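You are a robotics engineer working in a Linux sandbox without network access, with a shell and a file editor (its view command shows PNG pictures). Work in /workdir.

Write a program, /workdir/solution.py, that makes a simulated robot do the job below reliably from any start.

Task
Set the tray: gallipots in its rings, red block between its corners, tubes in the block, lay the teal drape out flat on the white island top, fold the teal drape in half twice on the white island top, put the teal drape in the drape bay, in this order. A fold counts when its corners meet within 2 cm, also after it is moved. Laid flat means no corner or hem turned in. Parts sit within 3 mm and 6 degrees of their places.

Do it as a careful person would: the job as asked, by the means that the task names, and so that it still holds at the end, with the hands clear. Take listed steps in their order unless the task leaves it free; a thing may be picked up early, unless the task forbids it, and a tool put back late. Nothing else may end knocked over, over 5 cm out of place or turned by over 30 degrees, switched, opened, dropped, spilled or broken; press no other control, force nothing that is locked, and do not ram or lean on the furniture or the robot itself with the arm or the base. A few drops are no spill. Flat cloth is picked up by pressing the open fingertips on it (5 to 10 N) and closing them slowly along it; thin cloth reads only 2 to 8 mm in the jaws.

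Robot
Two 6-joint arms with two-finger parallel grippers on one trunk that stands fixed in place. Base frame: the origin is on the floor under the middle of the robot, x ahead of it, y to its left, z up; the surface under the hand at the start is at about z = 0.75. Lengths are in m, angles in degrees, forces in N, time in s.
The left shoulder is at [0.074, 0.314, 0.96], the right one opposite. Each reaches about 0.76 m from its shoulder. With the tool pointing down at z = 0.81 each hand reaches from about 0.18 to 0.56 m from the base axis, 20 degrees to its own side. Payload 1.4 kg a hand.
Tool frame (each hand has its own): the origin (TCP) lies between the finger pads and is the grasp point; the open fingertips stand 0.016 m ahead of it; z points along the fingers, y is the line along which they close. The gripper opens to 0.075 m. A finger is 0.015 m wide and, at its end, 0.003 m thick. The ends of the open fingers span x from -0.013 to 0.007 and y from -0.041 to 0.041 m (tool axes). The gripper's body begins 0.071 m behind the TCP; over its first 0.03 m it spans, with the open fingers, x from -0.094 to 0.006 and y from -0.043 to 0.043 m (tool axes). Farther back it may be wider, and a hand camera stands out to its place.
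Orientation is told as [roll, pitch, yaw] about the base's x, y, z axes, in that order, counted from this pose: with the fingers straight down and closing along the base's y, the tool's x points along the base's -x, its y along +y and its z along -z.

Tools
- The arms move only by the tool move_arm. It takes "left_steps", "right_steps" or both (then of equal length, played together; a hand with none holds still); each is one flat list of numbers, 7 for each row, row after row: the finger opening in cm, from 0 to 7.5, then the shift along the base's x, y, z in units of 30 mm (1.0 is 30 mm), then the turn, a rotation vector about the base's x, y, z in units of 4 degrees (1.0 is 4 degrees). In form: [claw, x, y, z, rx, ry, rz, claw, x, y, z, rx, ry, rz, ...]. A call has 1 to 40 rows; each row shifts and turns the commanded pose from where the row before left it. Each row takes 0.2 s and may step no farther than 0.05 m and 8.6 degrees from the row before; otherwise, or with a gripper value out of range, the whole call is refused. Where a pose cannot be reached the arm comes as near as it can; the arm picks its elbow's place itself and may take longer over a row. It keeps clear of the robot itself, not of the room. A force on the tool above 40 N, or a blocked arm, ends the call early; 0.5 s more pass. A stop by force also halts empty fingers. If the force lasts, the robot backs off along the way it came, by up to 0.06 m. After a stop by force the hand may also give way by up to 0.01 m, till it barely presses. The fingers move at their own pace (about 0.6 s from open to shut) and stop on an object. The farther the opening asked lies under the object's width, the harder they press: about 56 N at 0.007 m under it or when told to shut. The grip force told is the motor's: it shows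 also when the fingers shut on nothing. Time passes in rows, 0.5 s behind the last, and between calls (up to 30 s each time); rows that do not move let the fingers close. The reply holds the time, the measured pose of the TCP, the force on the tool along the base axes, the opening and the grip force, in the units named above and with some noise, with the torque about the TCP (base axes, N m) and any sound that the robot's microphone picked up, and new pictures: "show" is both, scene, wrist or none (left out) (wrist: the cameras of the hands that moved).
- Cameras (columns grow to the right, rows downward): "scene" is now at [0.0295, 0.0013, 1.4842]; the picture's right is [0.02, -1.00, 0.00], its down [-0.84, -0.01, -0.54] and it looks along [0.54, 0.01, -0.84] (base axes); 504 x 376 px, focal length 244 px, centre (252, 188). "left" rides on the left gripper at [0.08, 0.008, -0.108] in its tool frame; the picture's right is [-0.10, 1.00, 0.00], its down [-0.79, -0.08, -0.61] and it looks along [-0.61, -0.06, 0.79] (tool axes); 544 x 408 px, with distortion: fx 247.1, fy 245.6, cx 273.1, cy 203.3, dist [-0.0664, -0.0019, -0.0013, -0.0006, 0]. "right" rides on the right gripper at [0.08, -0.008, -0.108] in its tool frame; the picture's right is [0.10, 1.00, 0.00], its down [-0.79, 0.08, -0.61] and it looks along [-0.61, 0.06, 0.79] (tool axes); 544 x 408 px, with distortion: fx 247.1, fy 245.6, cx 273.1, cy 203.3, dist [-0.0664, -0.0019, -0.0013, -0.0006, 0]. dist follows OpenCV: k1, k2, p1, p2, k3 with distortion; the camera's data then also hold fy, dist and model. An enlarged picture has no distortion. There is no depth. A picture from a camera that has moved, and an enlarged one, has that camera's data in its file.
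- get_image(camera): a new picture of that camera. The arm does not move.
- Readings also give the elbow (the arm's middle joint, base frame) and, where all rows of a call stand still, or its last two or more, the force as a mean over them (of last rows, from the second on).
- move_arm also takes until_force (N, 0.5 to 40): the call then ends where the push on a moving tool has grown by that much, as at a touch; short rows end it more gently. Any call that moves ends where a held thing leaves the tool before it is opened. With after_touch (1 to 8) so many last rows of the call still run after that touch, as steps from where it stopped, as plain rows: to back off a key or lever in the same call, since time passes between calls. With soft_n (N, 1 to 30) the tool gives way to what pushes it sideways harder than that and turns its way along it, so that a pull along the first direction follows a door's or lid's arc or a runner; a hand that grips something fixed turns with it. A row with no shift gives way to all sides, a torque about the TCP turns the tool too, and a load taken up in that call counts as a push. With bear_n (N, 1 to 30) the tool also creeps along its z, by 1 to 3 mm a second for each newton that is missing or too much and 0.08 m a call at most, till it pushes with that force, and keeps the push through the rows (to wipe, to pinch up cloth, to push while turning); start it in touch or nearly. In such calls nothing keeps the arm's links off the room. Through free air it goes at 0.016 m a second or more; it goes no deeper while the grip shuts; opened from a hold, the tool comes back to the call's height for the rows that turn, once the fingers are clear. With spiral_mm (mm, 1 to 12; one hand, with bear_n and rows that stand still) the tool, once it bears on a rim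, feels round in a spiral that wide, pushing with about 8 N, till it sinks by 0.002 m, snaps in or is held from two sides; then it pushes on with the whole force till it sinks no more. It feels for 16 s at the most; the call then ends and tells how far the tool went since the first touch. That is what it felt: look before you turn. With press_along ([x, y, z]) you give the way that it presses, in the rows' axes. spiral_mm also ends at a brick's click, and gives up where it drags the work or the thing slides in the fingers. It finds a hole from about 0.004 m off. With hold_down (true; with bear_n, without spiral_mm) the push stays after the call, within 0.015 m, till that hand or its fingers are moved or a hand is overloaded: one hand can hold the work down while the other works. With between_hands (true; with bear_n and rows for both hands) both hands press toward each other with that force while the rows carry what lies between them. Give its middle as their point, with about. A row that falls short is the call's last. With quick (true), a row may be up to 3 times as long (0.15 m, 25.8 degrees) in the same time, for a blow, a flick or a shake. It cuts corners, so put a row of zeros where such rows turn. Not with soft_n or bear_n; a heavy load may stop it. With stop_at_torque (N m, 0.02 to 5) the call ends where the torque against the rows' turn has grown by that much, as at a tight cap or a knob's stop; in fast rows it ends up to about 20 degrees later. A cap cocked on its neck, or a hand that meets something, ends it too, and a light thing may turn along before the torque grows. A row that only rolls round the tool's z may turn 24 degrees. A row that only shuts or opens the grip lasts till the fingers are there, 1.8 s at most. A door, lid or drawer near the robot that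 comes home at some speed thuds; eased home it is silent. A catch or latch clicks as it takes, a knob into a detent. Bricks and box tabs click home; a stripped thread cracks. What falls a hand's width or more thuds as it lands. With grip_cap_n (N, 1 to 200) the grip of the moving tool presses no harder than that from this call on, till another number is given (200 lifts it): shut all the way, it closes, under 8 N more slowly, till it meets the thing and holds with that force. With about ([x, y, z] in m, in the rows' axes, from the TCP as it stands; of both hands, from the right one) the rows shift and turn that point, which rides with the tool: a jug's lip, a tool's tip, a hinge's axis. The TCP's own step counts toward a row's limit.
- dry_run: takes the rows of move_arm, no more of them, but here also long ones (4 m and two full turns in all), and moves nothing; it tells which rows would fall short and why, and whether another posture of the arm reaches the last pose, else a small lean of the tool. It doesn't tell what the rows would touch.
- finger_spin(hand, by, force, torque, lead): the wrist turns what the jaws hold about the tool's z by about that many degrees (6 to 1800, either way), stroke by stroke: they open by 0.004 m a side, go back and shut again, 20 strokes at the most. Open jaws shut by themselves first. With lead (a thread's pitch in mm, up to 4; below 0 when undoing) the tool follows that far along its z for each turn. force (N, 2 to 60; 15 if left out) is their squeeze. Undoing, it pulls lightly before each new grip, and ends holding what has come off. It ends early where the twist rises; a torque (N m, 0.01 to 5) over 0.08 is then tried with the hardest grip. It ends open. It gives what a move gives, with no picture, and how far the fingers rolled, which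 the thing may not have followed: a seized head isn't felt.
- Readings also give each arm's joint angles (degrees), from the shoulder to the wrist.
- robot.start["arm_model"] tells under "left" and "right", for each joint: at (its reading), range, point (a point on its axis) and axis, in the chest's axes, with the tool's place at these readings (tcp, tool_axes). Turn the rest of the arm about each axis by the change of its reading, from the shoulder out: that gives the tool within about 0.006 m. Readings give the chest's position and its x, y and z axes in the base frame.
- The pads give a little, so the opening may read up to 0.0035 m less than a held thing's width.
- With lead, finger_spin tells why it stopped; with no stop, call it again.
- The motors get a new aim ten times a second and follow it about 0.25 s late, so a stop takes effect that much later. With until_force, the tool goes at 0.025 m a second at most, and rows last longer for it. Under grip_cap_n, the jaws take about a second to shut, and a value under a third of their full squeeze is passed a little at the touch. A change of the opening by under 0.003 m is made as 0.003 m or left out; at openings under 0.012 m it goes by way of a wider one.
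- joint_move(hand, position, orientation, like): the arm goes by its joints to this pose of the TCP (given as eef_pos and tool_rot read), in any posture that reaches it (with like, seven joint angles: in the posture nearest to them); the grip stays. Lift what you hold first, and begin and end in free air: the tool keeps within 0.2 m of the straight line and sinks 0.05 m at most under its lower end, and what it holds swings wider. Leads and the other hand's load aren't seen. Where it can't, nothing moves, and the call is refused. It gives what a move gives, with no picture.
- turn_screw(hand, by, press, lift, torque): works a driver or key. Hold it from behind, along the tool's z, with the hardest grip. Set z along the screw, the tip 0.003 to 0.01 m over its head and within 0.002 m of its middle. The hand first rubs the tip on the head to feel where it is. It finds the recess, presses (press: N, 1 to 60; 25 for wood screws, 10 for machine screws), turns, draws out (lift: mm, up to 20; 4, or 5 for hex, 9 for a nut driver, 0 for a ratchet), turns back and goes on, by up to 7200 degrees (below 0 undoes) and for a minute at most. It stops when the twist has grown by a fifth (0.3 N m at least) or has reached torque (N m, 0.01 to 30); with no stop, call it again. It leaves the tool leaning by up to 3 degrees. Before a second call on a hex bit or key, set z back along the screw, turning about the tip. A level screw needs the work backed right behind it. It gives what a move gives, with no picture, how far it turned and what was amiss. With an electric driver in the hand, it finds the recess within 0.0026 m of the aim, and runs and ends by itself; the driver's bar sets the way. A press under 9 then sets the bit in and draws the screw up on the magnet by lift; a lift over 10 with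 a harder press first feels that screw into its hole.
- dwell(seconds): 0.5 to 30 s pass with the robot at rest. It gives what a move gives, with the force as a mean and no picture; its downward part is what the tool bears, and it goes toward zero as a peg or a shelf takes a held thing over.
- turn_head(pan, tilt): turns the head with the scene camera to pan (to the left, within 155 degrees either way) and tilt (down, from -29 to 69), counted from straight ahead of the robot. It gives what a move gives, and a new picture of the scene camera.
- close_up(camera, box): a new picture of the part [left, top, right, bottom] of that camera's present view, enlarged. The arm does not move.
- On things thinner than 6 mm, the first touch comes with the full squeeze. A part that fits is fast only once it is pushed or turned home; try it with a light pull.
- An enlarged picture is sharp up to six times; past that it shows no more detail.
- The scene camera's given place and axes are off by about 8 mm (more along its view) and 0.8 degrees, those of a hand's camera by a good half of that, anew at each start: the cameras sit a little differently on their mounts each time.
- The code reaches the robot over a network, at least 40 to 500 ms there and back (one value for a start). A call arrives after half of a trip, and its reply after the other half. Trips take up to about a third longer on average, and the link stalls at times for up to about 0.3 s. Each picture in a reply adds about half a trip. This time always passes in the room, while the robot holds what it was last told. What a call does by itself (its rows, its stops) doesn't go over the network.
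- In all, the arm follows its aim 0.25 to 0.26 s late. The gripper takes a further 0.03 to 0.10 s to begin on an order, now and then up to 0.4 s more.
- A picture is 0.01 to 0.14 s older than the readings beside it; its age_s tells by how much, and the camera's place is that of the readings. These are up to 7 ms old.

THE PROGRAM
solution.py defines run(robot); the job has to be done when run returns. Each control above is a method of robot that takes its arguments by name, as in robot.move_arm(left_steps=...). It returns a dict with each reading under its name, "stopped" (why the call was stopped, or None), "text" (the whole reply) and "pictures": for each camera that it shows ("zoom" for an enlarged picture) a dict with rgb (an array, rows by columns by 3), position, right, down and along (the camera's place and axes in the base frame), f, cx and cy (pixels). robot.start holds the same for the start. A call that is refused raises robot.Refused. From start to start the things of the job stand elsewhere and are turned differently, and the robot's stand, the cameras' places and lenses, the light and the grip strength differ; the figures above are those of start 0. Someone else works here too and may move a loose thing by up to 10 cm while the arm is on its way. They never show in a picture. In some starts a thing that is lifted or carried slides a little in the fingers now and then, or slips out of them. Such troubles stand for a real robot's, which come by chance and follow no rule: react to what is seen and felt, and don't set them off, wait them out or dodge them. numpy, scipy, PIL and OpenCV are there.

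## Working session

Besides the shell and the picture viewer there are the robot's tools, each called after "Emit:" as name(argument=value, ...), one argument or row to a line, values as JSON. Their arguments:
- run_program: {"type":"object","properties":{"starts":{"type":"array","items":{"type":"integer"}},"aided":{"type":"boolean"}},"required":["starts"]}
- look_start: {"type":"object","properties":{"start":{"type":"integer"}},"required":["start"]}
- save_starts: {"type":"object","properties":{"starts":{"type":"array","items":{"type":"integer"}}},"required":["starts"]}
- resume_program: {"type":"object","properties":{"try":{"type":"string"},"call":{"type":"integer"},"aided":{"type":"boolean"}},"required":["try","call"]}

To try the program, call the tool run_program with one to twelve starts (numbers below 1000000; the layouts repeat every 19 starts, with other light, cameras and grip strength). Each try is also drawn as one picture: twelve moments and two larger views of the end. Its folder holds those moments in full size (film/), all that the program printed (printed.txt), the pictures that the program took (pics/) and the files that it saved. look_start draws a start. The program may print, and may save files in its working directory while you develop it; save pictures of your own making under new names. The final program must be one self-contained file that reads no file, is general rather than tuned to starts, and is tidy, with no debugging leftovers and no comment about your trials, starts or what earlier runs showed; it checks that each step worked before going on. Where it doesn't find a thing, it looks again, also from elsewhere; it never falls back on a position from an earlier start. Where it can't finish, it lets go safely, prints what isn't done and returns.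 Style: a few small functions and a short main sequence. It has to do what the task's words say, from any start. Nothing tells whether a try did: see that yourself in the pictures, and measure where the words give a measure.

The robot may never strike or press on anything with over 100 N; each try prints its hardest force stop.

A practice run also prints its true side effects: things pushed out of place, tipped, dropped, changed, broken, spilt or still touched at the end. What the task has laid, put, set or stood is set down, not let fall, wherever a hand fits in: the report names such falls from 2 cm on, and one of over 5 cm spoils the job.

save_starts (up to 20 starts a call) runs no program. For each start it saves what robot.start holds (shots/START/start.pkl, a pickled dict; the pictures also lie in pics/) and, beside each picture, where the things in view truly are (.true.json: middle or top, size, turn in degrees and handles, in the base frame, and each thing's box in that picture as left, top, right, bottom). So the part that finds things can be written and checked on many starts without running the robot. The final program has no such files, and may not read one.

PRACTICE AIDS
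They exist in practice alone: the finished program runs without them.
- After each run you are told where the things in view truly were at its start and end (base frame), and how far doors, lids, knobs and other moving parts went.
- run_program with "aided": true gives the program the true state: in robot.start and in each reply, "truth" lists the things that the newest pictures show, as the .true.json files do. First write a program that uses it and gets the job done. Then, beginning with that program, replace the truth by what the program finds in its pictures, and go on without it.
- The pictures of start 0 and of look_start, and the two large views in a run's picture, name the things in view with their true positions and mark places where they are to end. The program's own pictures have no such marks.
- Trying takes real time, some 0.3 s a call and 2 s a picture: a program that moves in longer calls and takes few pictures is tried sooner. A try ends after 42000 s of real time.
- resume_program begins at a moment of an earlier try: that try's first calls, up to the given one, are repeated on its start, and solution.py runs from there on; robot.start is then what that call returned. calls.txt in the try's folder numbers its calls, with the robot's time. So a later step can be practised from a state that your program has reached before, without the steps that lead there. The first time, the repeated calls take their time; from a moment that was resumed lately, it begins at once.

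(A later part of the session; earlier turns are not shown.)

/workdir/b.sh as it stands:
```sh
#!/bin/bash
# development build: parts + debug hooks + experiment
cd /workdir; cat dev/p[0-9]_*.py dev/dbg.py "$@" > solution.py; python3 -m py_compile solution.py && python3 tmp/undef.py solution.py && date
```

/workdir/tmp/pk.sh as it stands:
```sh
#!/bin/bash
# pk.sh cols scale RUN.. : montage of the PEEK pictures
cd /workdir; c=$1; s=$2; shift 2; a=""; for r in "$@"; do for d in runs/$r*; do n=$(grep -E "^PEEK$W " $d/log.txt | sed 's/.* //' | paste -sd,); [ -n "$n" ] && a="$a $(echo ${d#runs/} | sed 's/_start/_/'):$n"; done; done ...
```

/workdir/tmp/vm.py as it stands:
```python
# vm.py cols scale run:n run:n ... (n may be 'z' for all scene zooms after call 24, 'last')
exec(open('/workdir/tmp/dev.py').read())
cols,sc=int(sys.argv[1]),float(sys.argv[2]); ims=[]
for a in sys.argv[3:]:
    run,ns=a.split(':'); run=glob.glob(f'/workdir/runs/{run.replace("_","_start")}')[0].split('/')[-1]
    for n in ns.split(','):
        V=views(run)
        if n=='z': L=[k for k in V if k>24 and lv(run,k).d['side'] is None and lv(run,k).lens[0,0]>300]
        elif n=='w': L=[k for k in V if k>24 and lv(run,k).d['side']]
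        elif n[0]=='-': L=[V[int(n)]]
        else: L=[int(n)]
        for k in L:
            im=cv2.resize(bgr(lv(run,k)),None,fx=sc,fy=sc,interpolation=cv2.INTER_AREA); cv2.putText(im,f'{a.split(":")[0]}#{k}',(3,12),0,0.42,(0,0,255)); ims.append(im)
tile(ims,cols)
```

```bash
cd /workdir && cat runs/092_*/log.txt | cut -c1-220 | tail -60; cat dev/d0.py; cat r.sh; tmp/pk.sh 4 0.7 092
```

```text
#54 get_image t=None {'camera': 'scene'} taken
#55 turn_head t=106.1 {'pan': -6, 'tilt': 58}
#56 close_up t=None {'camera': 'scene', 'box': [231, 132, 384, 246]}
#57 move_arm t=110.2 | r n=16 at [ 0.5323 -0.21    0.809 ] err [ 0.9 -0.5  1.1][-0.  -0.1 -0.1 -0.   0.2  0.2] F[-9.  -3.4  0.6] w=0.0122 g=0.0 
#58 move_arm t=111.1 | r n=2 at [ 0.535  -0.2083  0.7811] err [3.6 1.1 1.2][ 0.  -0.1 -0.1 -0.7 -0.   0. ] F[2.8 0.8 0.6] w=0.0122 g=0.1 
#59 move_arm t=113.1 | r n=7 at [ 0.5321 -0.2106  0.7668] err [ 0.6 -1.2 -1.1][-0.1  0.1  0.1 -0.3  0.1 -0.1] F[3.  1.2 8.7] w=0.0122 g=0.0 
#60 move_arm t=115.7 | r n=9 at [ 0.5958 -0.2429  0.7689] err [ 2.3 -2.7  2.5][-0.3  0.2 -0.9  0.5  0.1  0.1] F[-0.1  1.2  3.7] w=0.0122 g=0.1 
#61 move_arm t=117.2 | r n=4 at [ 0.5954 -0.2428  0.8087] err [-0.4  0.1 -5.3][-0.   0.6 -0.1 -0.2  0.   0.3] F[ 0.6  1.4 -0.9] w=0.0122 g=0.2 
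#62 move_arm t=121.2 | r n=17 at [ 0.1697 -0.5308  0.9426] err [-0.3 -0.8  2.6][ 0.1 -0.4 -0.2  0.1  0.3 -0. ] F[ 2.8 -3.2  0.8] w=0.0122 g=0.0 
#63 turn_head t=122.3 {'pan': -6, 'tilt': 58}
#64 close_up t=None {'camera': 'scene', 'box': [243, 124, 374, 223]}
PEEK 64
#65 move_arm t=128.6 | l n=26 at [ 0.3676 -0.0572  0.8347] err [-4.5 -2.3 -1.4][ 0.3  0.4 -0.5  0.6 -0.9 -0.3] F[ 5.  -4.7  0.6] w=0.0428 g=0.1 
#66 get_image t=None {'camera': 'left'} taken
#67 move_arm t=129.9 | l n=3 at [ 0.3783 -0.0548  0.7814] err [1.8 2.  3.5][-0.3  0.1 -1.   1.1  0.1  0.2] F[ 1.2 -2.8  0.5] w=0.0428 g=0.2 
#68 move_arm t=131.9 | l n=7 at [ 0.3729 -0.0545  0.7602] err [-3.4  2.2 -5.9][ 0.1  0.6  0.2  0.2 -0.4 -0.3] F[ 0.8 -0.7  9.1] w=0.0428 g=0.0 
NOTE press left 0.0043 lean 0 off -0.003 J3 50
#69 move_arm t=132.9 | l n=2 at [ 0.375 -0.054  0.773] err [-0.4  3.7 -5.1][-0.1  0.9 -0.4  0.6  0.5  0. ] F[-1.1 -0.1 -2.3] w=0.0428 g=0.1 
#70 move_arm t=134.9 | l n=7 at [ 0.3743 -0.0557  0.7641] err [-1.1  2.1 -1.9][-0.1  0.2  0.   0.3 -0.1 -0.1] F[ 0.7 -1.1  9.7] w=0.0426 g=0.0 
NOTE press left 0.0004 lean 0 off -0.0014 J3 50
#71 move_arm t=137.4 | l n=7 at [ 0.3861 -0.0546  0.7643] err [-7.8  1.8 -1.8][ 0.5 -0.4  1.2  0.4 -0.2  0.2] F[-4.4  2.4 10.5] w=0.0029 g=7.8 
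#72 move_arm t=138.7 | l n=3 at [ 0.3944 -0.0547  0.7762] err [ 0.5  1.6 -1.8][-0.1  0.2  0.1 -0.   0.2 -0.3] F[ 4.4 -6.6 -2.4] w=0.0029 g=5.7 
NOTE scoop left 0.0029 taken 0.0336 reach 0.0127
#73 move_arm t=141.1 | l n=9 at [ 0.3721 -0.0535  0.8304] err [ 2.4  0.9 -1.2][-0.2  0.1  0.2 -0.5  0.3 -0. ] F[ 4.3 -3.  -1.4] w=0.0029 g=5.8 
#74 turn_head t=142.1 {'pan': -6, 'tilt': 58}
#75 close_up t=None {'camera': 'scene', 'box': [236, 127, 371, 228]}
PEEK 75
NOTE key lean -24 48 8 entry [67, 195, 0]
#76 move_arm t=145.8 | r n=12 at [ 0.3165 -0.3571  0.8382] err [-1.  -0.8 -1.7][-0.2  0.3 -0.2  0.4  0.3 -0.1] F[-1.1 -1.6  2. ] w=0.075 g=0.1 
#77 move_arm t=147.0 | r n=2 at [ 0.3153 -0.3549  0.8014] err [-2.1  1.4 -0.5][-0.1 -0.2  0.6 -0.2  0.2  0.1] F[ 0.3 -0.5  2.7] w=0.075 g=0.2 
#78 move_arm t=149.0 | r n=7 at [ 0.3186 -0.3585  0.7886] err [ 1.2 -2.3 -1.2][-0.   0.2 -0.2 -0.4  0.4 -0.5] F[-2.4 -0.5  7.5] w=0.0748 g=0.1 
#79 get_image t=None {'camera': 'right'} taken
#80 get_image t=None {'camera': 'scene'} taken
DRAPE [[363, -57, 811], [312, -356, 751], [716, -416, 751], [733, -61, 751]] {'top_z': 0.85, 'lies_open': 0.91}
NOTE key corner [-12, -4, 0] BC [-404, 60, 0]
#81 move_arm t=157.8 | r n=40 at [ 0.3601 -0.3244  0.7961] err [ 4.8 19.5  2.4][ 4.3 -0.5  3.1 -6.9  1.8  5.5] F[ 0.   2.2 -2.3] w=0.075 g=0.1 
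#82 move_arm t=158.8 | r n=2 at [ 0.3568 -0.3429  0.795 ] err [1.  0.9 1.2][ 0.3 -0.4  0.2 -0.3  0.3  0.6] F[-1.4  2.6  0.5] w=0.075 g=0.1 
#83 close_up t=None {'camera': 'right', 'box': [185, 129, 355, 256]}
PEEK 83
#84 move_arm t=160.9 | r n=7 at [ 0.3297 -0.342   0.7705] err [-1.1  0.9  0.3][-0.1 -0.1  0.2  0.2 -0.1 -0. ] F[ 0.9 -0.6  1.8] w=0.0 g=37.5 
#85 close_up t=None {'camera': 'right', 'box': [185, 129, 355, 256]}
PEEK 85
#86 get_image t=None {'camera': 'scene'} taken
DRAPE [[363, -57, 811], [318, -330, 751], [716, -416, 751], [733, -61, 751]] {'top_z': 0.848, 'lies_open': 0.87}
NOTE key traced w 0.0 BC [-398, 86, 0] B-tip [-23, 6, -10]
#87 move_arm t=166.5 | l n=23 at [ 0.3128 -0.0561  0.9276] err [-0.3  0.1 -1.5][-0.2 -0.3  0.8 -0.7 -0.5  0.2] F[-3.3  5.  -1. ] w=0.0029 g=6.4 | r n=23 at [ 0.2626 -0.3312  0.9279] err [ 2.7 -1.5 -1.3][-0.1  0.8 -0.3 -0
NOTE FAILED Slipped('the drape slipped out of the fingers') [('run', 1689), ('run', 1778), ('cloth_chain', 1712), ('<lambda>', 1709), ('fold_once', 1537), ('fold', 1513), ('carry', 1358)]
STEP=[0]; AT=['start']; FREE=[None]; TIPS=[None]
def begin(robot):
    if robot.start['time']>1:
        rig,st=restore(robot); STEP[0]=st.get('step',0); AT[0]=st['name']; return rig,st['tray']
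    rig=Rig(robot); tray=get_bearings(rig)
    log('tray',tray[:3,3],heading(tray[:3,0]),TRUTH['transfer tray'][0]['centre'],rig.head_errors)
    dump(rig,'cal',tray=tray); return rig,tray
def probe(rig,name): log('NOTE probe',name); snap(rig)
def set_tubes(rig,tray):
    rim=np.vstack([np.linspace(a,b,16) for a,b in zip(TRAY_RIM,np.roll(TRAY_RIM,1,0))])
    for a in rig.arms: a.obstacles=np.vstack([np.c_[placed(tray,rim)-UP*0.008,np.full(64,0.014)],[[*placed(tray,CORNERS+[0,s,z]),0.016] for s in(-0.015,0.015) for z in (0.072,0.05)]])
NAMES={GALLIPOT:'steel gallipot',BLOCK:'red tube block',TUBE:'flushing tube'}
def check(part,tray,pose):
    if not TRUTH: return
    O=level(np.array(TRUTH['transfer tray'][0]['centre'])+[-0.1277,-0.0012,0],FLOOR); c=placed(np.linalg.inv(tray)@pose,UP*part.size[2]/2)
    if part is TUBE: O=np.array(TRUTH['red tube block'][0]['centre'])-UP*0.014-CORNERS
    t=min(TRUTH[NAMES[part]],key=lambda t:np.linalg.norm(t['centre']-O-c))
    log('NOTE    true-est',((t['centre']-O-c)*1000).round(1),'tilt',t['tilt'])
def guarded(f):
    def run(robot):
        try: f(robot)
        except Exception as e:
            import traceback; log('NOTE FAILED',repr(e),[(fr.name,fr.lineno) for fr in traceback.extract_tb(e.__traceback__)])
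    return run
def mm(v): return (np.asarray(v)*1000).round().astype(int).tolist()
def pairs(rig,name,ps=((0,3),(1,2))):
    c=corners(rig); log('NOTE',name,[mm(c[a]-c[b]) for a,b in ps],'max',int(1000*max(np.linalg.norm(c[a]-c[b]) for a,b in (ps if len(ps)==2 else [(i,j) for i in range(4) for j in range(i)])))); return c
FOUR=((0,3),(1,3),(2,3)); TWO=((0,3),(1,2))
def note_free(hold,corner,free):
    if not TRUTH: return
    c=np.array(TRUTH['teal drape'][0]['own_corners']); true=c[np.linalg.norm(c-free[hold],axis=1).argmin()]
    log('NOTE free',hold.arm.side,None if corner is None else (mm((corner-free[hold])[:2]),mm((corner-true)[:2])))
def report(rig,name,tray,ps=((0,3),(1,2))):
    pts=survey_drape(rig); log('NOTE sides',mm(side_lengths(four_corners(pts)))); pairs(None,name,ps); dump(rig,name,tray=tray,step=STEP[0]+1)
def note_release(rig,ends):
    if TRUTH: corners(rig)
    f=FREE[0]; FREE[0]=None
    log('NOTE release',[(mm(h.tip-(f[h] if f else 0)),'took',mm([h.taken,h.reach]),'z',h.arm.pose[:3,2].round(2).tolist(),'y',h.arm.pose[:3,1].round(2).tolist()) for h in ends])
P=dict(bite=0.035,bite2=0.04,thick=0.0015,r2=0.02,spread=0.015,r1=0.015,d2=0.014,deep=0.021,H=0.03,back=0.008); P['in']=0.003
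def cloth_chain(rig,tray,last=99):
    steps=[('flat',lambda:lay_flat(rig,tray),((0,1),(3,2))),('fold1',lambda:fold_once(rig,tray),TWO),('pressed',lambda:(flatten_corner(rig),press_crease(rig)),TWO),('turned',lambda:turn_strip(rig,tray),TWO),
      ('fold2',lambda:fold_again(rig,tray),FOUR),('pressed2',lambda:(flatten_corner(rig),press_crease(rig)),FOUR),('bay',lambda:stow(rig,tray),FOUR)]
    for k in range(STEP[0],min(last,len(steps))):
        STEP[0]=k; name,f,ps=steps[k]; f(); report(rig,name,tray,ps)
        if name in ('flat','fold1','fold2','bay'): log('PEEK',_N[0])
def stage_note(rig,holds):
    if STEP[0]!=4 or holds.arm is rig.left: return
    c=corners(rig); log('NOTE key BC',mm(c[1]-c[2]),'AD',mm(c[0]-c[3])[:2])
    p=rig.right.point; r=0.06; log('PEEKW',rig.zoom(p+np.array([[r,r,0],[-r,-r,0],[r,-r,-r],[-r,r,-r]]),rig.right).n)
def side_look(rig,p,yaw=90,r=0.08):
    a=rig.right; pose,=easiest(a,([viewing_pose(p,yaw+dy,lean,0.17)] for dy in (0,-15,-30,-45,-60) for lean in (45,35,25)))
    rig.travel({a:pose}); log('PEEK',rig.zoom(p+np.array([[r,0,0],[-r,0,0],[0,0,0.03],[0,-0.03,0]]),a).n); rest(rig,[a])
LAYOUTS={0: [0.434, -0.245], 1: [0.413, -0.225], 2: [0.353, -0.274], 3: [0.429, -0.178], 4: [0.443, -0.259], 5: [0.461, -0.187], 6: [0.432, -0.176], 7: [0.428, -0.198], 8: [0.418, -0.247], 9: [0.462, -0.344], 10: [0.485, -0.261], 11: [0.469, -0.171], 12: [0.436, -0.18], 13: [0.36, -0.146], 14: [0.379, -0.332], 15: [0.414, -0.339], 16: [0.407, -0.274], 17: [0.376, -0.252], 18: [0.411, -0.253]}
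def layout(robot):
    c=np.array([t for t in robot.start['truth'] if t['name']=='teal drape'][0]['centre'][:2])
    return min(LAYOUTS,key=lambda k:np.linalg.norm(c-LAYOUTS[k]))
#!/bin/bash
# resume build: r.sh 065_2:fold1,065_0:flat files...
cd /workdir; python3 - "$1" <<'PY'
import sys,base64,pickle,re
L=[]
for item in sys.argv[1].split(','):
    r,d=item.split(':'); r=r.replace('_','_start')
    st=pickle.load(open(f'runs/{r}/{d}.pkl','rb')); st['name']=d
    st['time']=float(re.search(rf"^{st['n']} ([0-9.]+)",open(f'runs/{r}/calls.txt').read(),re.M).group(1))
    L.append(base64.b64encode(pickle.dumps(st))); print(r,d,'call',st['n'],st['time'])
open('tmp/state.py','w').write(f'STATE={L!r}\n')
PY
shift; ./b.sh tmp/state.py "$@"
```

View /workdir/runs/092_start4/film.png

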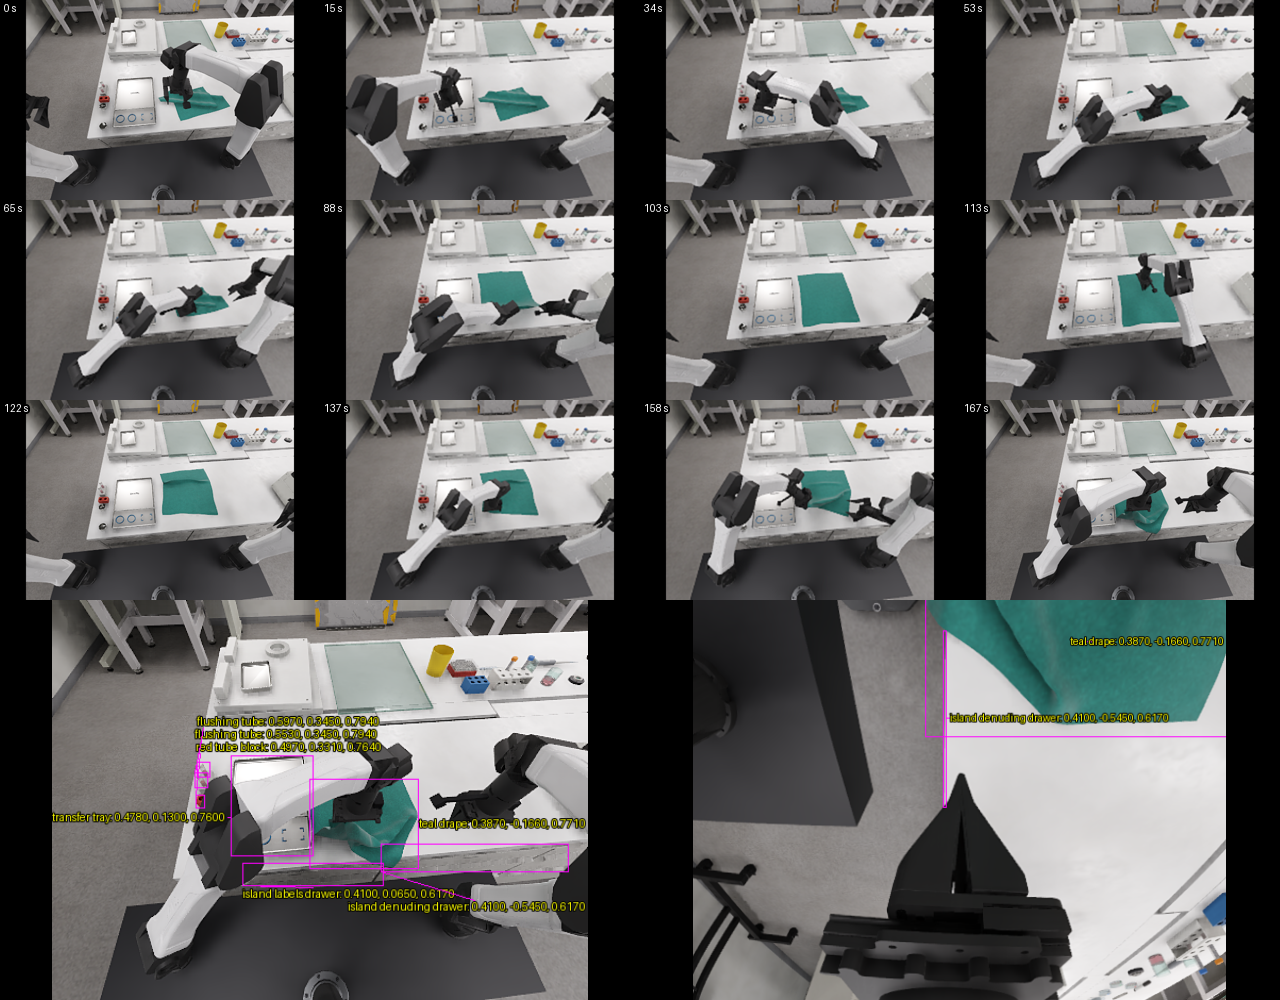

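View /workdir/tmp/m.png

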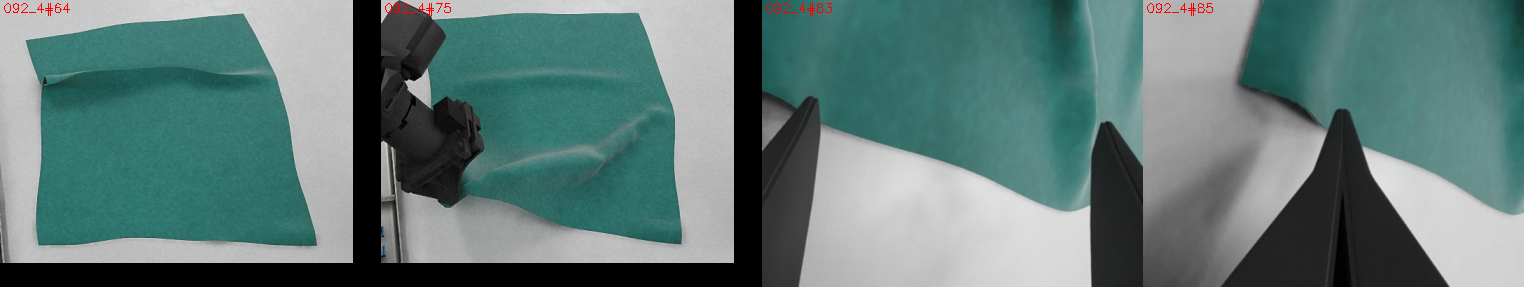

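```bash
cd /workdir && cat dev/p4_drape_sight.py
```

```text
# ---------------------------------------------------------------- seeing the drape

CLOTH = TOP + 0.002                # height of the drape's hems
DRAPE = np.array([0.412, 0.353])    # its length and width


def teal_mask(view):
    """The drape's pixels, with those that its sheen makes pale."""
    red, green, blue = colours(view)
    hue, strength = (blue < 1.12 * green) & (blue > red), (green - red - 4) / (green + red + 1)
    _, labels = cv2.connectedComponents((hue & (strength > 0.075)).astype(np.uint8))
    sure = np.bincount(labels[hue & (strength > 0.22)], minlength=labels.max() + 1)
    return (sure > np.maximum(20, 0.02 * np.bincount(labels.ravel())))[labels] & (labels > 0)


def teal_outline(view, z=CLOTH):
    """Points along the drape's outline, where it shows against something light."""
    mask = teal_mask(view)
    if mask.sum() < 100:
        return np.zeros((0, 3))
    pixels = outline(view, mask, view.rgb[..., 0])
    lightest = cv2.dilate(colours(view)[0], np.ones((17, 17)))[tuple(np.round(pixels).astype(int).T[::-1])]
    return view.on_level(pixels[lightest > 1.3 * np.median(view.rgb[..., 0][mask]) + 15], z)


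def flat_points(points):
    return np.asarray(points, np.float32)[:, :2].copy()


def survey_drape(rig):
    """The drape's outline in an enlarged picture from the head."""
    for view in head_views(rig):
        patches = [view.on_level(pixels_of(blob), CLOTH) for blob in blobs(teal_mask(view), 300)]
        patch = next((patch for patch in patches if np.linalg.norm(patch.mean(0)[:2]) < 0.85), None)
        if patch is not None and view.shows(view.project(patch)).all():
            hull = cv2.convexHull(flat_points(patch))
            points = teal_outline(rig.zoom(np.vstack([patch + [0.03, 0.03, 0], patch - [0.03, 0.03, 0]])))
            points = points[[cv2.pointPolygonTest(hull, point, True) > -0.015 for point in flat_points(points)]]
            if len(points) > 100:
                return points
    raise Failed("the drape was not found")


def near_hem(points):
    """The left and right ends of the widest side that faces the robot and is about straight."""
    hull = cv2.approxPolyDP(cv2.convexHull(flat_points(points)), 0.005, True)[:, 0]
    hull = np.c_[hull, np.full(len(hull), CLOTH)]
    sides = [(a, b) for a in hull for b in hull
             if a[1] > b[1] and ((a - hull) @ np.cross(unit(a - b), UP)).max() < 0.022]
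    return max(sides, key=lambda side: side[0][1] - side[1][1])


def four_corners(points):
    """The corners of an outline: near left, near right, far right and far left."""
    yaw = wrapped(cv2.minAreaRect(flat_points(points))[2], 90)
    return np.array([points[(points @ toward(yaw + angle)).argmax()] for angle in (135, 225, 315, 45)])


def side_lengths(corners):
    return np.linalg.norm(corners - np.roll(corners, -1, axis=0), axis=1)


def sight_corner(points, guess, along, inward, doubt):
    """The corner of an outline, near the guess, from which its sides run these two ways; or None."""
    near = points[np.linalg.norm((points - guess)[:, :2], axis=1) < doubt + 0.015]
    if not len(near):
        return None
    tip = corner = near[(near @ (along + inward)).argmin()]
    for way, across in ((along, inward), (inward, along)):
        run, aside = (points - tip) @ way, (points - tip) @ across
        aside = aside[(np.abs(run - 0.02) < 0.011) & (np.abs(aside + 0.4 * run) < run)]
        if len(aside) < 3:
            return None
        corner = corner + across * np.median(aside)
    return corner if apart(corner, guess) < doubt else None


def sight_hem(points, guess, inward):
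    """The point of an outline that lies straight in or out from the guess; or None."""
    depth, aside = (points - guess) @ inward, (points - guess) @ np.cross(UP, inward)
    depth = depth[(np.abs(aside) < 0.025) & (np.abs(depth) < 0.03)]
    return guess + inward * np.median(depth) if len(depth) >= 6 else None


def has_size(points, sides, play):
    """Whether an outline is a rectangle with these sides, ahead and across, so that nothing is turned in or out."""
    corners = four_corners(points)
    polygon = flat_points(corners)
    astray = np.percentile([abs(cv2.pointPolygonTest(polygon, point, True)) for point in flat_points(points)], 99)
    log('NOTE size', ((side_lengths(corners) - np.tile(sides[::-1], 2)) * 1000).round(), round(astray * 1000))
    return max(*np.abs(side_lengths(corners) - np.tile(sides[::-1], 2)), astray) < play


def blunt_corners(points):
    """Tells for each corner whether its tip is turned in."""
    corners = four_corners(points)
    return [np.ptp(points[(points - corner) @ way < 0.006] @ np.cross(UP, way)) > 0.0185
            for corner, way in zip(corners, unit(corners.mean(0) - corners))]
```

```bash
cd /workdir; grep -H "key corner\|key traced\|release\|NOTE fold2\|key lean" runs/08[6-9]*/log.txt runs/09[01]*/log.txt | cut -c6-230 | sed 's/log.txt:NOTE//' | cut -c1-170; cat dev/dbg.py; cat b.sh; cat dev/e23.py dev/e28.py dev/e32.py; cat tmp/k.sh
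```

```text
086_start4/ key lean -24 48 11.459429114696992
086_start4/ key corner ([-14, -2, 0], [-8, 4, 1]) BC [-2, 21, 8] AD [-1, -1, 7]
086_start4/ key traced w 0.0023 BC [-7, 24, 5] C-tip [-9, -28, 12] AD [0, -1, 7]
086_start4/ release [([-27, -20, 12], 'took', [21, 16], 'z', [0.22, -0.39, -0.89], 'y', [0.97, 0.08, 0.21]), ([-26, 20, 18], 'took', [14, 20], 'z', [-0.33, 0.4, -0.86], '
086_start4/ fold2 [[0, -2, 5], [-5, 17, 28], [-7, 1, 32]] max 33
087_start10/ key lean -24 48 8.4
087_start10/ key corner ([-8, -12, 0], [-15, -12, 1]) BC [2, 18, 7] AD [-1, -1, 9]
087_start10/ key traced w 0.0 BC [3, 25, 6] C-tip [-16, -2, -11] AD [-1, -2, 10]
088_start4/ key lean -24 42 77.18474293331063
088_start4/ key corner ([-11, -3, 0], [-4, 2, 1]) BC [3, 5, 12] AD [0, -1, 6]
088_start4/ key traced w 0.0025 BC [-2, 3, 3] C-tip [-5, -23, 11] AD [0, -1, 7]
088_start4/ key lean 18 54 44.7001992541444
088_start4/ key corner ([-32, -15, 0], [-34, 164, -81]) BC [0, 2, 3] AD [-1, -1, 7]
088_start4/ key traced w 0.0023 BC [0, 2, 3] C-tip [-2, -149, 68] AD [0, -1, 7]
088_start4/ release [([-26, -34, 14], 'took', [14, 20], 'z', [-0.05, -0.42, -0.91], 'y', [0.99, 0.06, -0.09]), ([-32, 31, 17], 'took', [14, 20], 'z', [-0.39, 0.39, -0.83]
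088_start4/ fold2 [[1, -1, 2], [7, 22, 2], [1, 16, 6]] max 23
089_start10/ key lean -24 42 102.28950548822813
089_start10/ key corner ([-7, -14, 0], [-14, -15, 1]) BC [2, 0, 11] AD [-1, -2, 9]
089_start10/ key traced w 0.0026 BC [-6, 0, 10] C-tip [0, -13, 15] AD [-1, -1, 8]
089_start10/ key lean 18 54 49.745608458814374
089_start10/ key corner None BC [2, -2, 11] AD [-2, -2, 9]
089_start10/ key traced w 0.0021 BC [2, -2, 11] C-tip [-38, -143, 71] AD [-2, -2, 9]
089_start10/ release [([-29, -26, 14], 'took', [14, 20], 'z', [-0.09, -0.41, -0.91], 'y', [1.0, -0.03, -0.09]), ([-28, 29, 16], 'took', [14, 20], 'z', [-0.52, 0.43, -0.74
089_start10/ fold2 [[-8, -3, 5], [7, 10, 22], [2, 6, 28]] max 28
090_start10/ key lean -24 42 65.17978566511339
090_start10/ key corner ([-7, -15, 0], [-13, -16, 1]) BC [2, 1, 12] AD [-1, -1, 9]
090_start10/ key traced w 0.0029 BC [-14, -3, 19] C-tip [18, -10, -7] AD [-1, -1, 10]
090_start10/ release [([-20, -24, 16], 'took', [13, 13], 'z', [0.17, -0.38, -0.91], 'y', [0.76, -0.53, 0.36]), ([-27, 32, 16], 'took', [14, 20], 'z', [-0.35, 0.43, -0.83]
090_start10/ fold2 [[-1, -3, 2], [5, 5, 3], [1, 18, 16]] max 25
091_start10/ key lean -24 42 46.956712612280185
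091_start10/ key corner ([-5, -14, 0], [-13, -14, 1]) BC [2, 3, 9] AD [-1, -1, 9]
091_start10/ key traced w 0.0026 BC [-6, 5, 8] C-tip [2, -6, 12] AD [-1, -1, 9]
091_start10/ key lean 12 54 1.4970012781346873
091_start10/ key corner ([0, -2, 0], [-56, 159, -85]) BC [2, 2, 9] AD [-1, -1, 10]
091_start10/ key traced w 0.0018 BC [2, 2, 9] C-tip [28, -137, 75] AD [-1, -1, 10]
091_start10/ release [([-30, -29, 16], 'took', [14, 20], 'z', [0.07, -0.4, -0.91], 'y', [0.99, -0.03, 0.09]), ([-25, 32, 17], 'took', [14, 20], 'z', [-0.35, 0.43, -0.83],
091_start10/ fold2 [[-1, -3, 2], [7, 10, 3], [-4, 6, 5]] max 15

# ---- development only
import builtins, pickle, time
np.set_printoptions(precision=4,suppress=True,linewidth=200)
_LOG=open("log.txt","w")
def log(*a): builtins.print(*a,file=_LOG,flush=True)
TRUTH={}
_call=Rig.call
_N=[0]
_T=[time.process_time()]
def call(self,tool,**kw):
    cpu=time.process_time()-_T[0]
    r=_call(self,tool,**kw); _N[0]+=1; _T[0]=time.process_time()
    if r.get('truth'):
        names={t['name'] for t in r['truth']}
        for n in names: TRUTH[n]=[t for t in r['truth'] if t['name']==n]
    s=f"#{_N[0]} {tool} t={r.get('time')}"+(f" cpu={cpu:.1f}" if cpu>1 else '')
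    for a in self.arms:
        if a.side+'_steps' in kw:
            e=''
            if hasattr(a,'goal'): e='err '+str(((a.forward(a.angles)[0]-a.forward(a.goal)[0])[:3,3]*1000).round(1))+str(np.degrees(a.angles-a.goal).round(1))
            s+=f" | {a.side[0]} n={len(kw[a.side+'_steps'])//7} at {a.point} {e} F{a.force} w={a.width} g={r[a.side+'_grasp_force']}"
    s+=' '+str({k:v for k,v in kw.items() if not k.endswith('_steps')} or '')
    extra=[l for l in r['text'].split('\n') if not l.startswith(('time','left_','right_','chest','head','left joints','right joints')) and 'times; it has' not in l]
    log(s,*extra)
    return r
Rig.call=call
_view=Rig.view
VIEWS=[]
def view(self,picture,arm=None):
    v=_view(self,picture,arm); v.n=_N[0]
    pickle.dump(dict(n=_N[0],picture={k:x for k,x in picture.items()},pose=v.pose,side=arm and arm.side,tool=arm.pose if arm else None,width=arm.width if arm else None,arms=[a.pose for a in self.arms],state=[{k:x for k,x in a.__dict__.items()} for a in self.arms],head=self.head_errors,cast=self.casts[arm.side if arm else 'scene'],truth=dict(TRUTH)),open(f'view_{_N[0]:03d}.pkl','wb'))
    return v
Rig.view=view
def dump(rig,name,**extra):
    pickle.dump(dict(arms=[{k:v for k,v in a.__dict__.items()} for a in rig.arms],head=rig.head_errors,casts=rig.casts,eyes=[(rig.eyes[a][0].pose,rig.eyes[a][0].lens,rig.eyes[a][0].dist,rig.eyes[a][0].size,rig.eyes[a][1]) for a in rig.arms],n=_N[0],**extra),open(name+'.pkl','wb'))
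    log('DUMP',name,'at call',_N[0])
def drape_truth(rig):
    t=TRUTH.get('teal drape')
    if t: log('DRAPE',{k:v for k,v in t[0].items() if k not in('name','corners')}); return np.array(t[0]['own_corners'])

def restore(robot):
    import base64
    sts=[pickle.loads(base64.b64decode(x)) for x in STATE]
    st=min(sts,key=lambda st:sum(np.abs(np.radians(robot.start[d['side']+'_joint angles'])[JOINTS]-d['angles']).sum() for d in st['arms'])+abs(st['time']-robot.start['time'])*(0.01 if st['time'] else 0))
    rig=Rig.__new__(Rig); rig.robot=robot; rig.arms=[]
    for d in st['arms']:
        a=Arm.__new__(Arm); a.obstacles=np.zeros((0,4)); a.__dict__.update(d); rig.arms.append(a)
    rig.left,rig.right=rig.arms; rig.head_errors=st['head']; _N[0]=st['n']
    rig.casts=st.get('casts') or {c:np.ones(3) for c in('scene','left','right')}
    rig.eyes={}
    for a,e in zip(rig.arms,st.get('eyes',[None,None])):
        if e is None: rig.eyes[a]=(rig.look(a),a.pose); continue
        v=View.__new__(View); v.pose,v.lens,v.dist,v.size=e[:4]; rig.eyes[a]=(v,e[4])
    rig.look()
    return rig,st
def corners(rig=None):
    if rig: rig.look()
    t=TRUTH['teal drape'][0]; c=np.array(t['own_corners'])
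    log('DRAPE',(c[:,:3]*1000).round().astype(int).tolist(),{k:v for k,v in t.items() if k not in('name','corners','own_corners','box','centre','size')})
    return c
def snap(rig,pts=None):
    c=corners(rig) if pts is None else pts
    m=np.array(TRUTH['teal drape'][0]['centre']); pts=np.vstack([c,m])
    return rig.zoom(np.vstack([pts+[0.06,0.06,0],pts-[0.06,0.06,0]]))

_clear=Rig.clearance
def clearance(self,aims):
    c=_clear(self,aims)
    if c<0.03: log('NOTE clearance',round(c,3))
    return c
Rig.clearance=clearance
#!/bin/bash
# development build: parts + debug hooks + experiment
cd /workdir; cat dev/p[0-9]_*.py dev/dbg.py "$@" > solution.py; python3 -m py_compile solution.py && python3 tmp/undef.py solution.py && date
@guarded
def run(robot):
    rig,tray=begin(robot); L,R=rig.arms
    for step in range(STEP[0],5): set_part(rig,tray,step); dump(rig,f'step{step}',tray=tray,step=step+1)
    survey_parts(rig,tray); rig.zoom(placed(tray,[[-0.04,0.14,0],[0.06,-0.14,0.05]])); dump(rig,'parts',tray=tray)
@guarded
def run(robot):
    rig,tray=begin(robot); set_tubes(rig,tray); cloth_chain(rig,tray)
@guarded
def run(robot):
    v=layout(robot); P.update(bite=[0.035,0.044][v%2],bite2=[0.037,0.046][v//2%2]); log('NOTE key V',P['bite'],P['bite2'])
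    rig,tray=begin(robot); set_tubes(rig,tray); cloth_chain(rig,tray)
#!/bin/bash
# k.sh RUN.. : one-line digest of reports
cd /workdir; for r in "$@"; do for d in runs/$r*; do echo -n "${d#runs/}: "; grep -E "^NOTE .*(max [0-9]|FAILED|^NOTE (layers|key))|^NOTE (layers|key)|DUMP|stopped|left the" $d/log.txt | sed -E 's/NOTE //; s/DUMP [a-z0-9]* at call /@/; s/, / /g; s/ \| .* (stopped in)/ \1/; s/\[\(.run.*\((.[a-z_]*. [0-9]*)\) \((.[a-z_]*. [0-9]*)\)\]/\1 \2/' | cut -c1-150 | tr '\n' ';' ; echo; done; done
```

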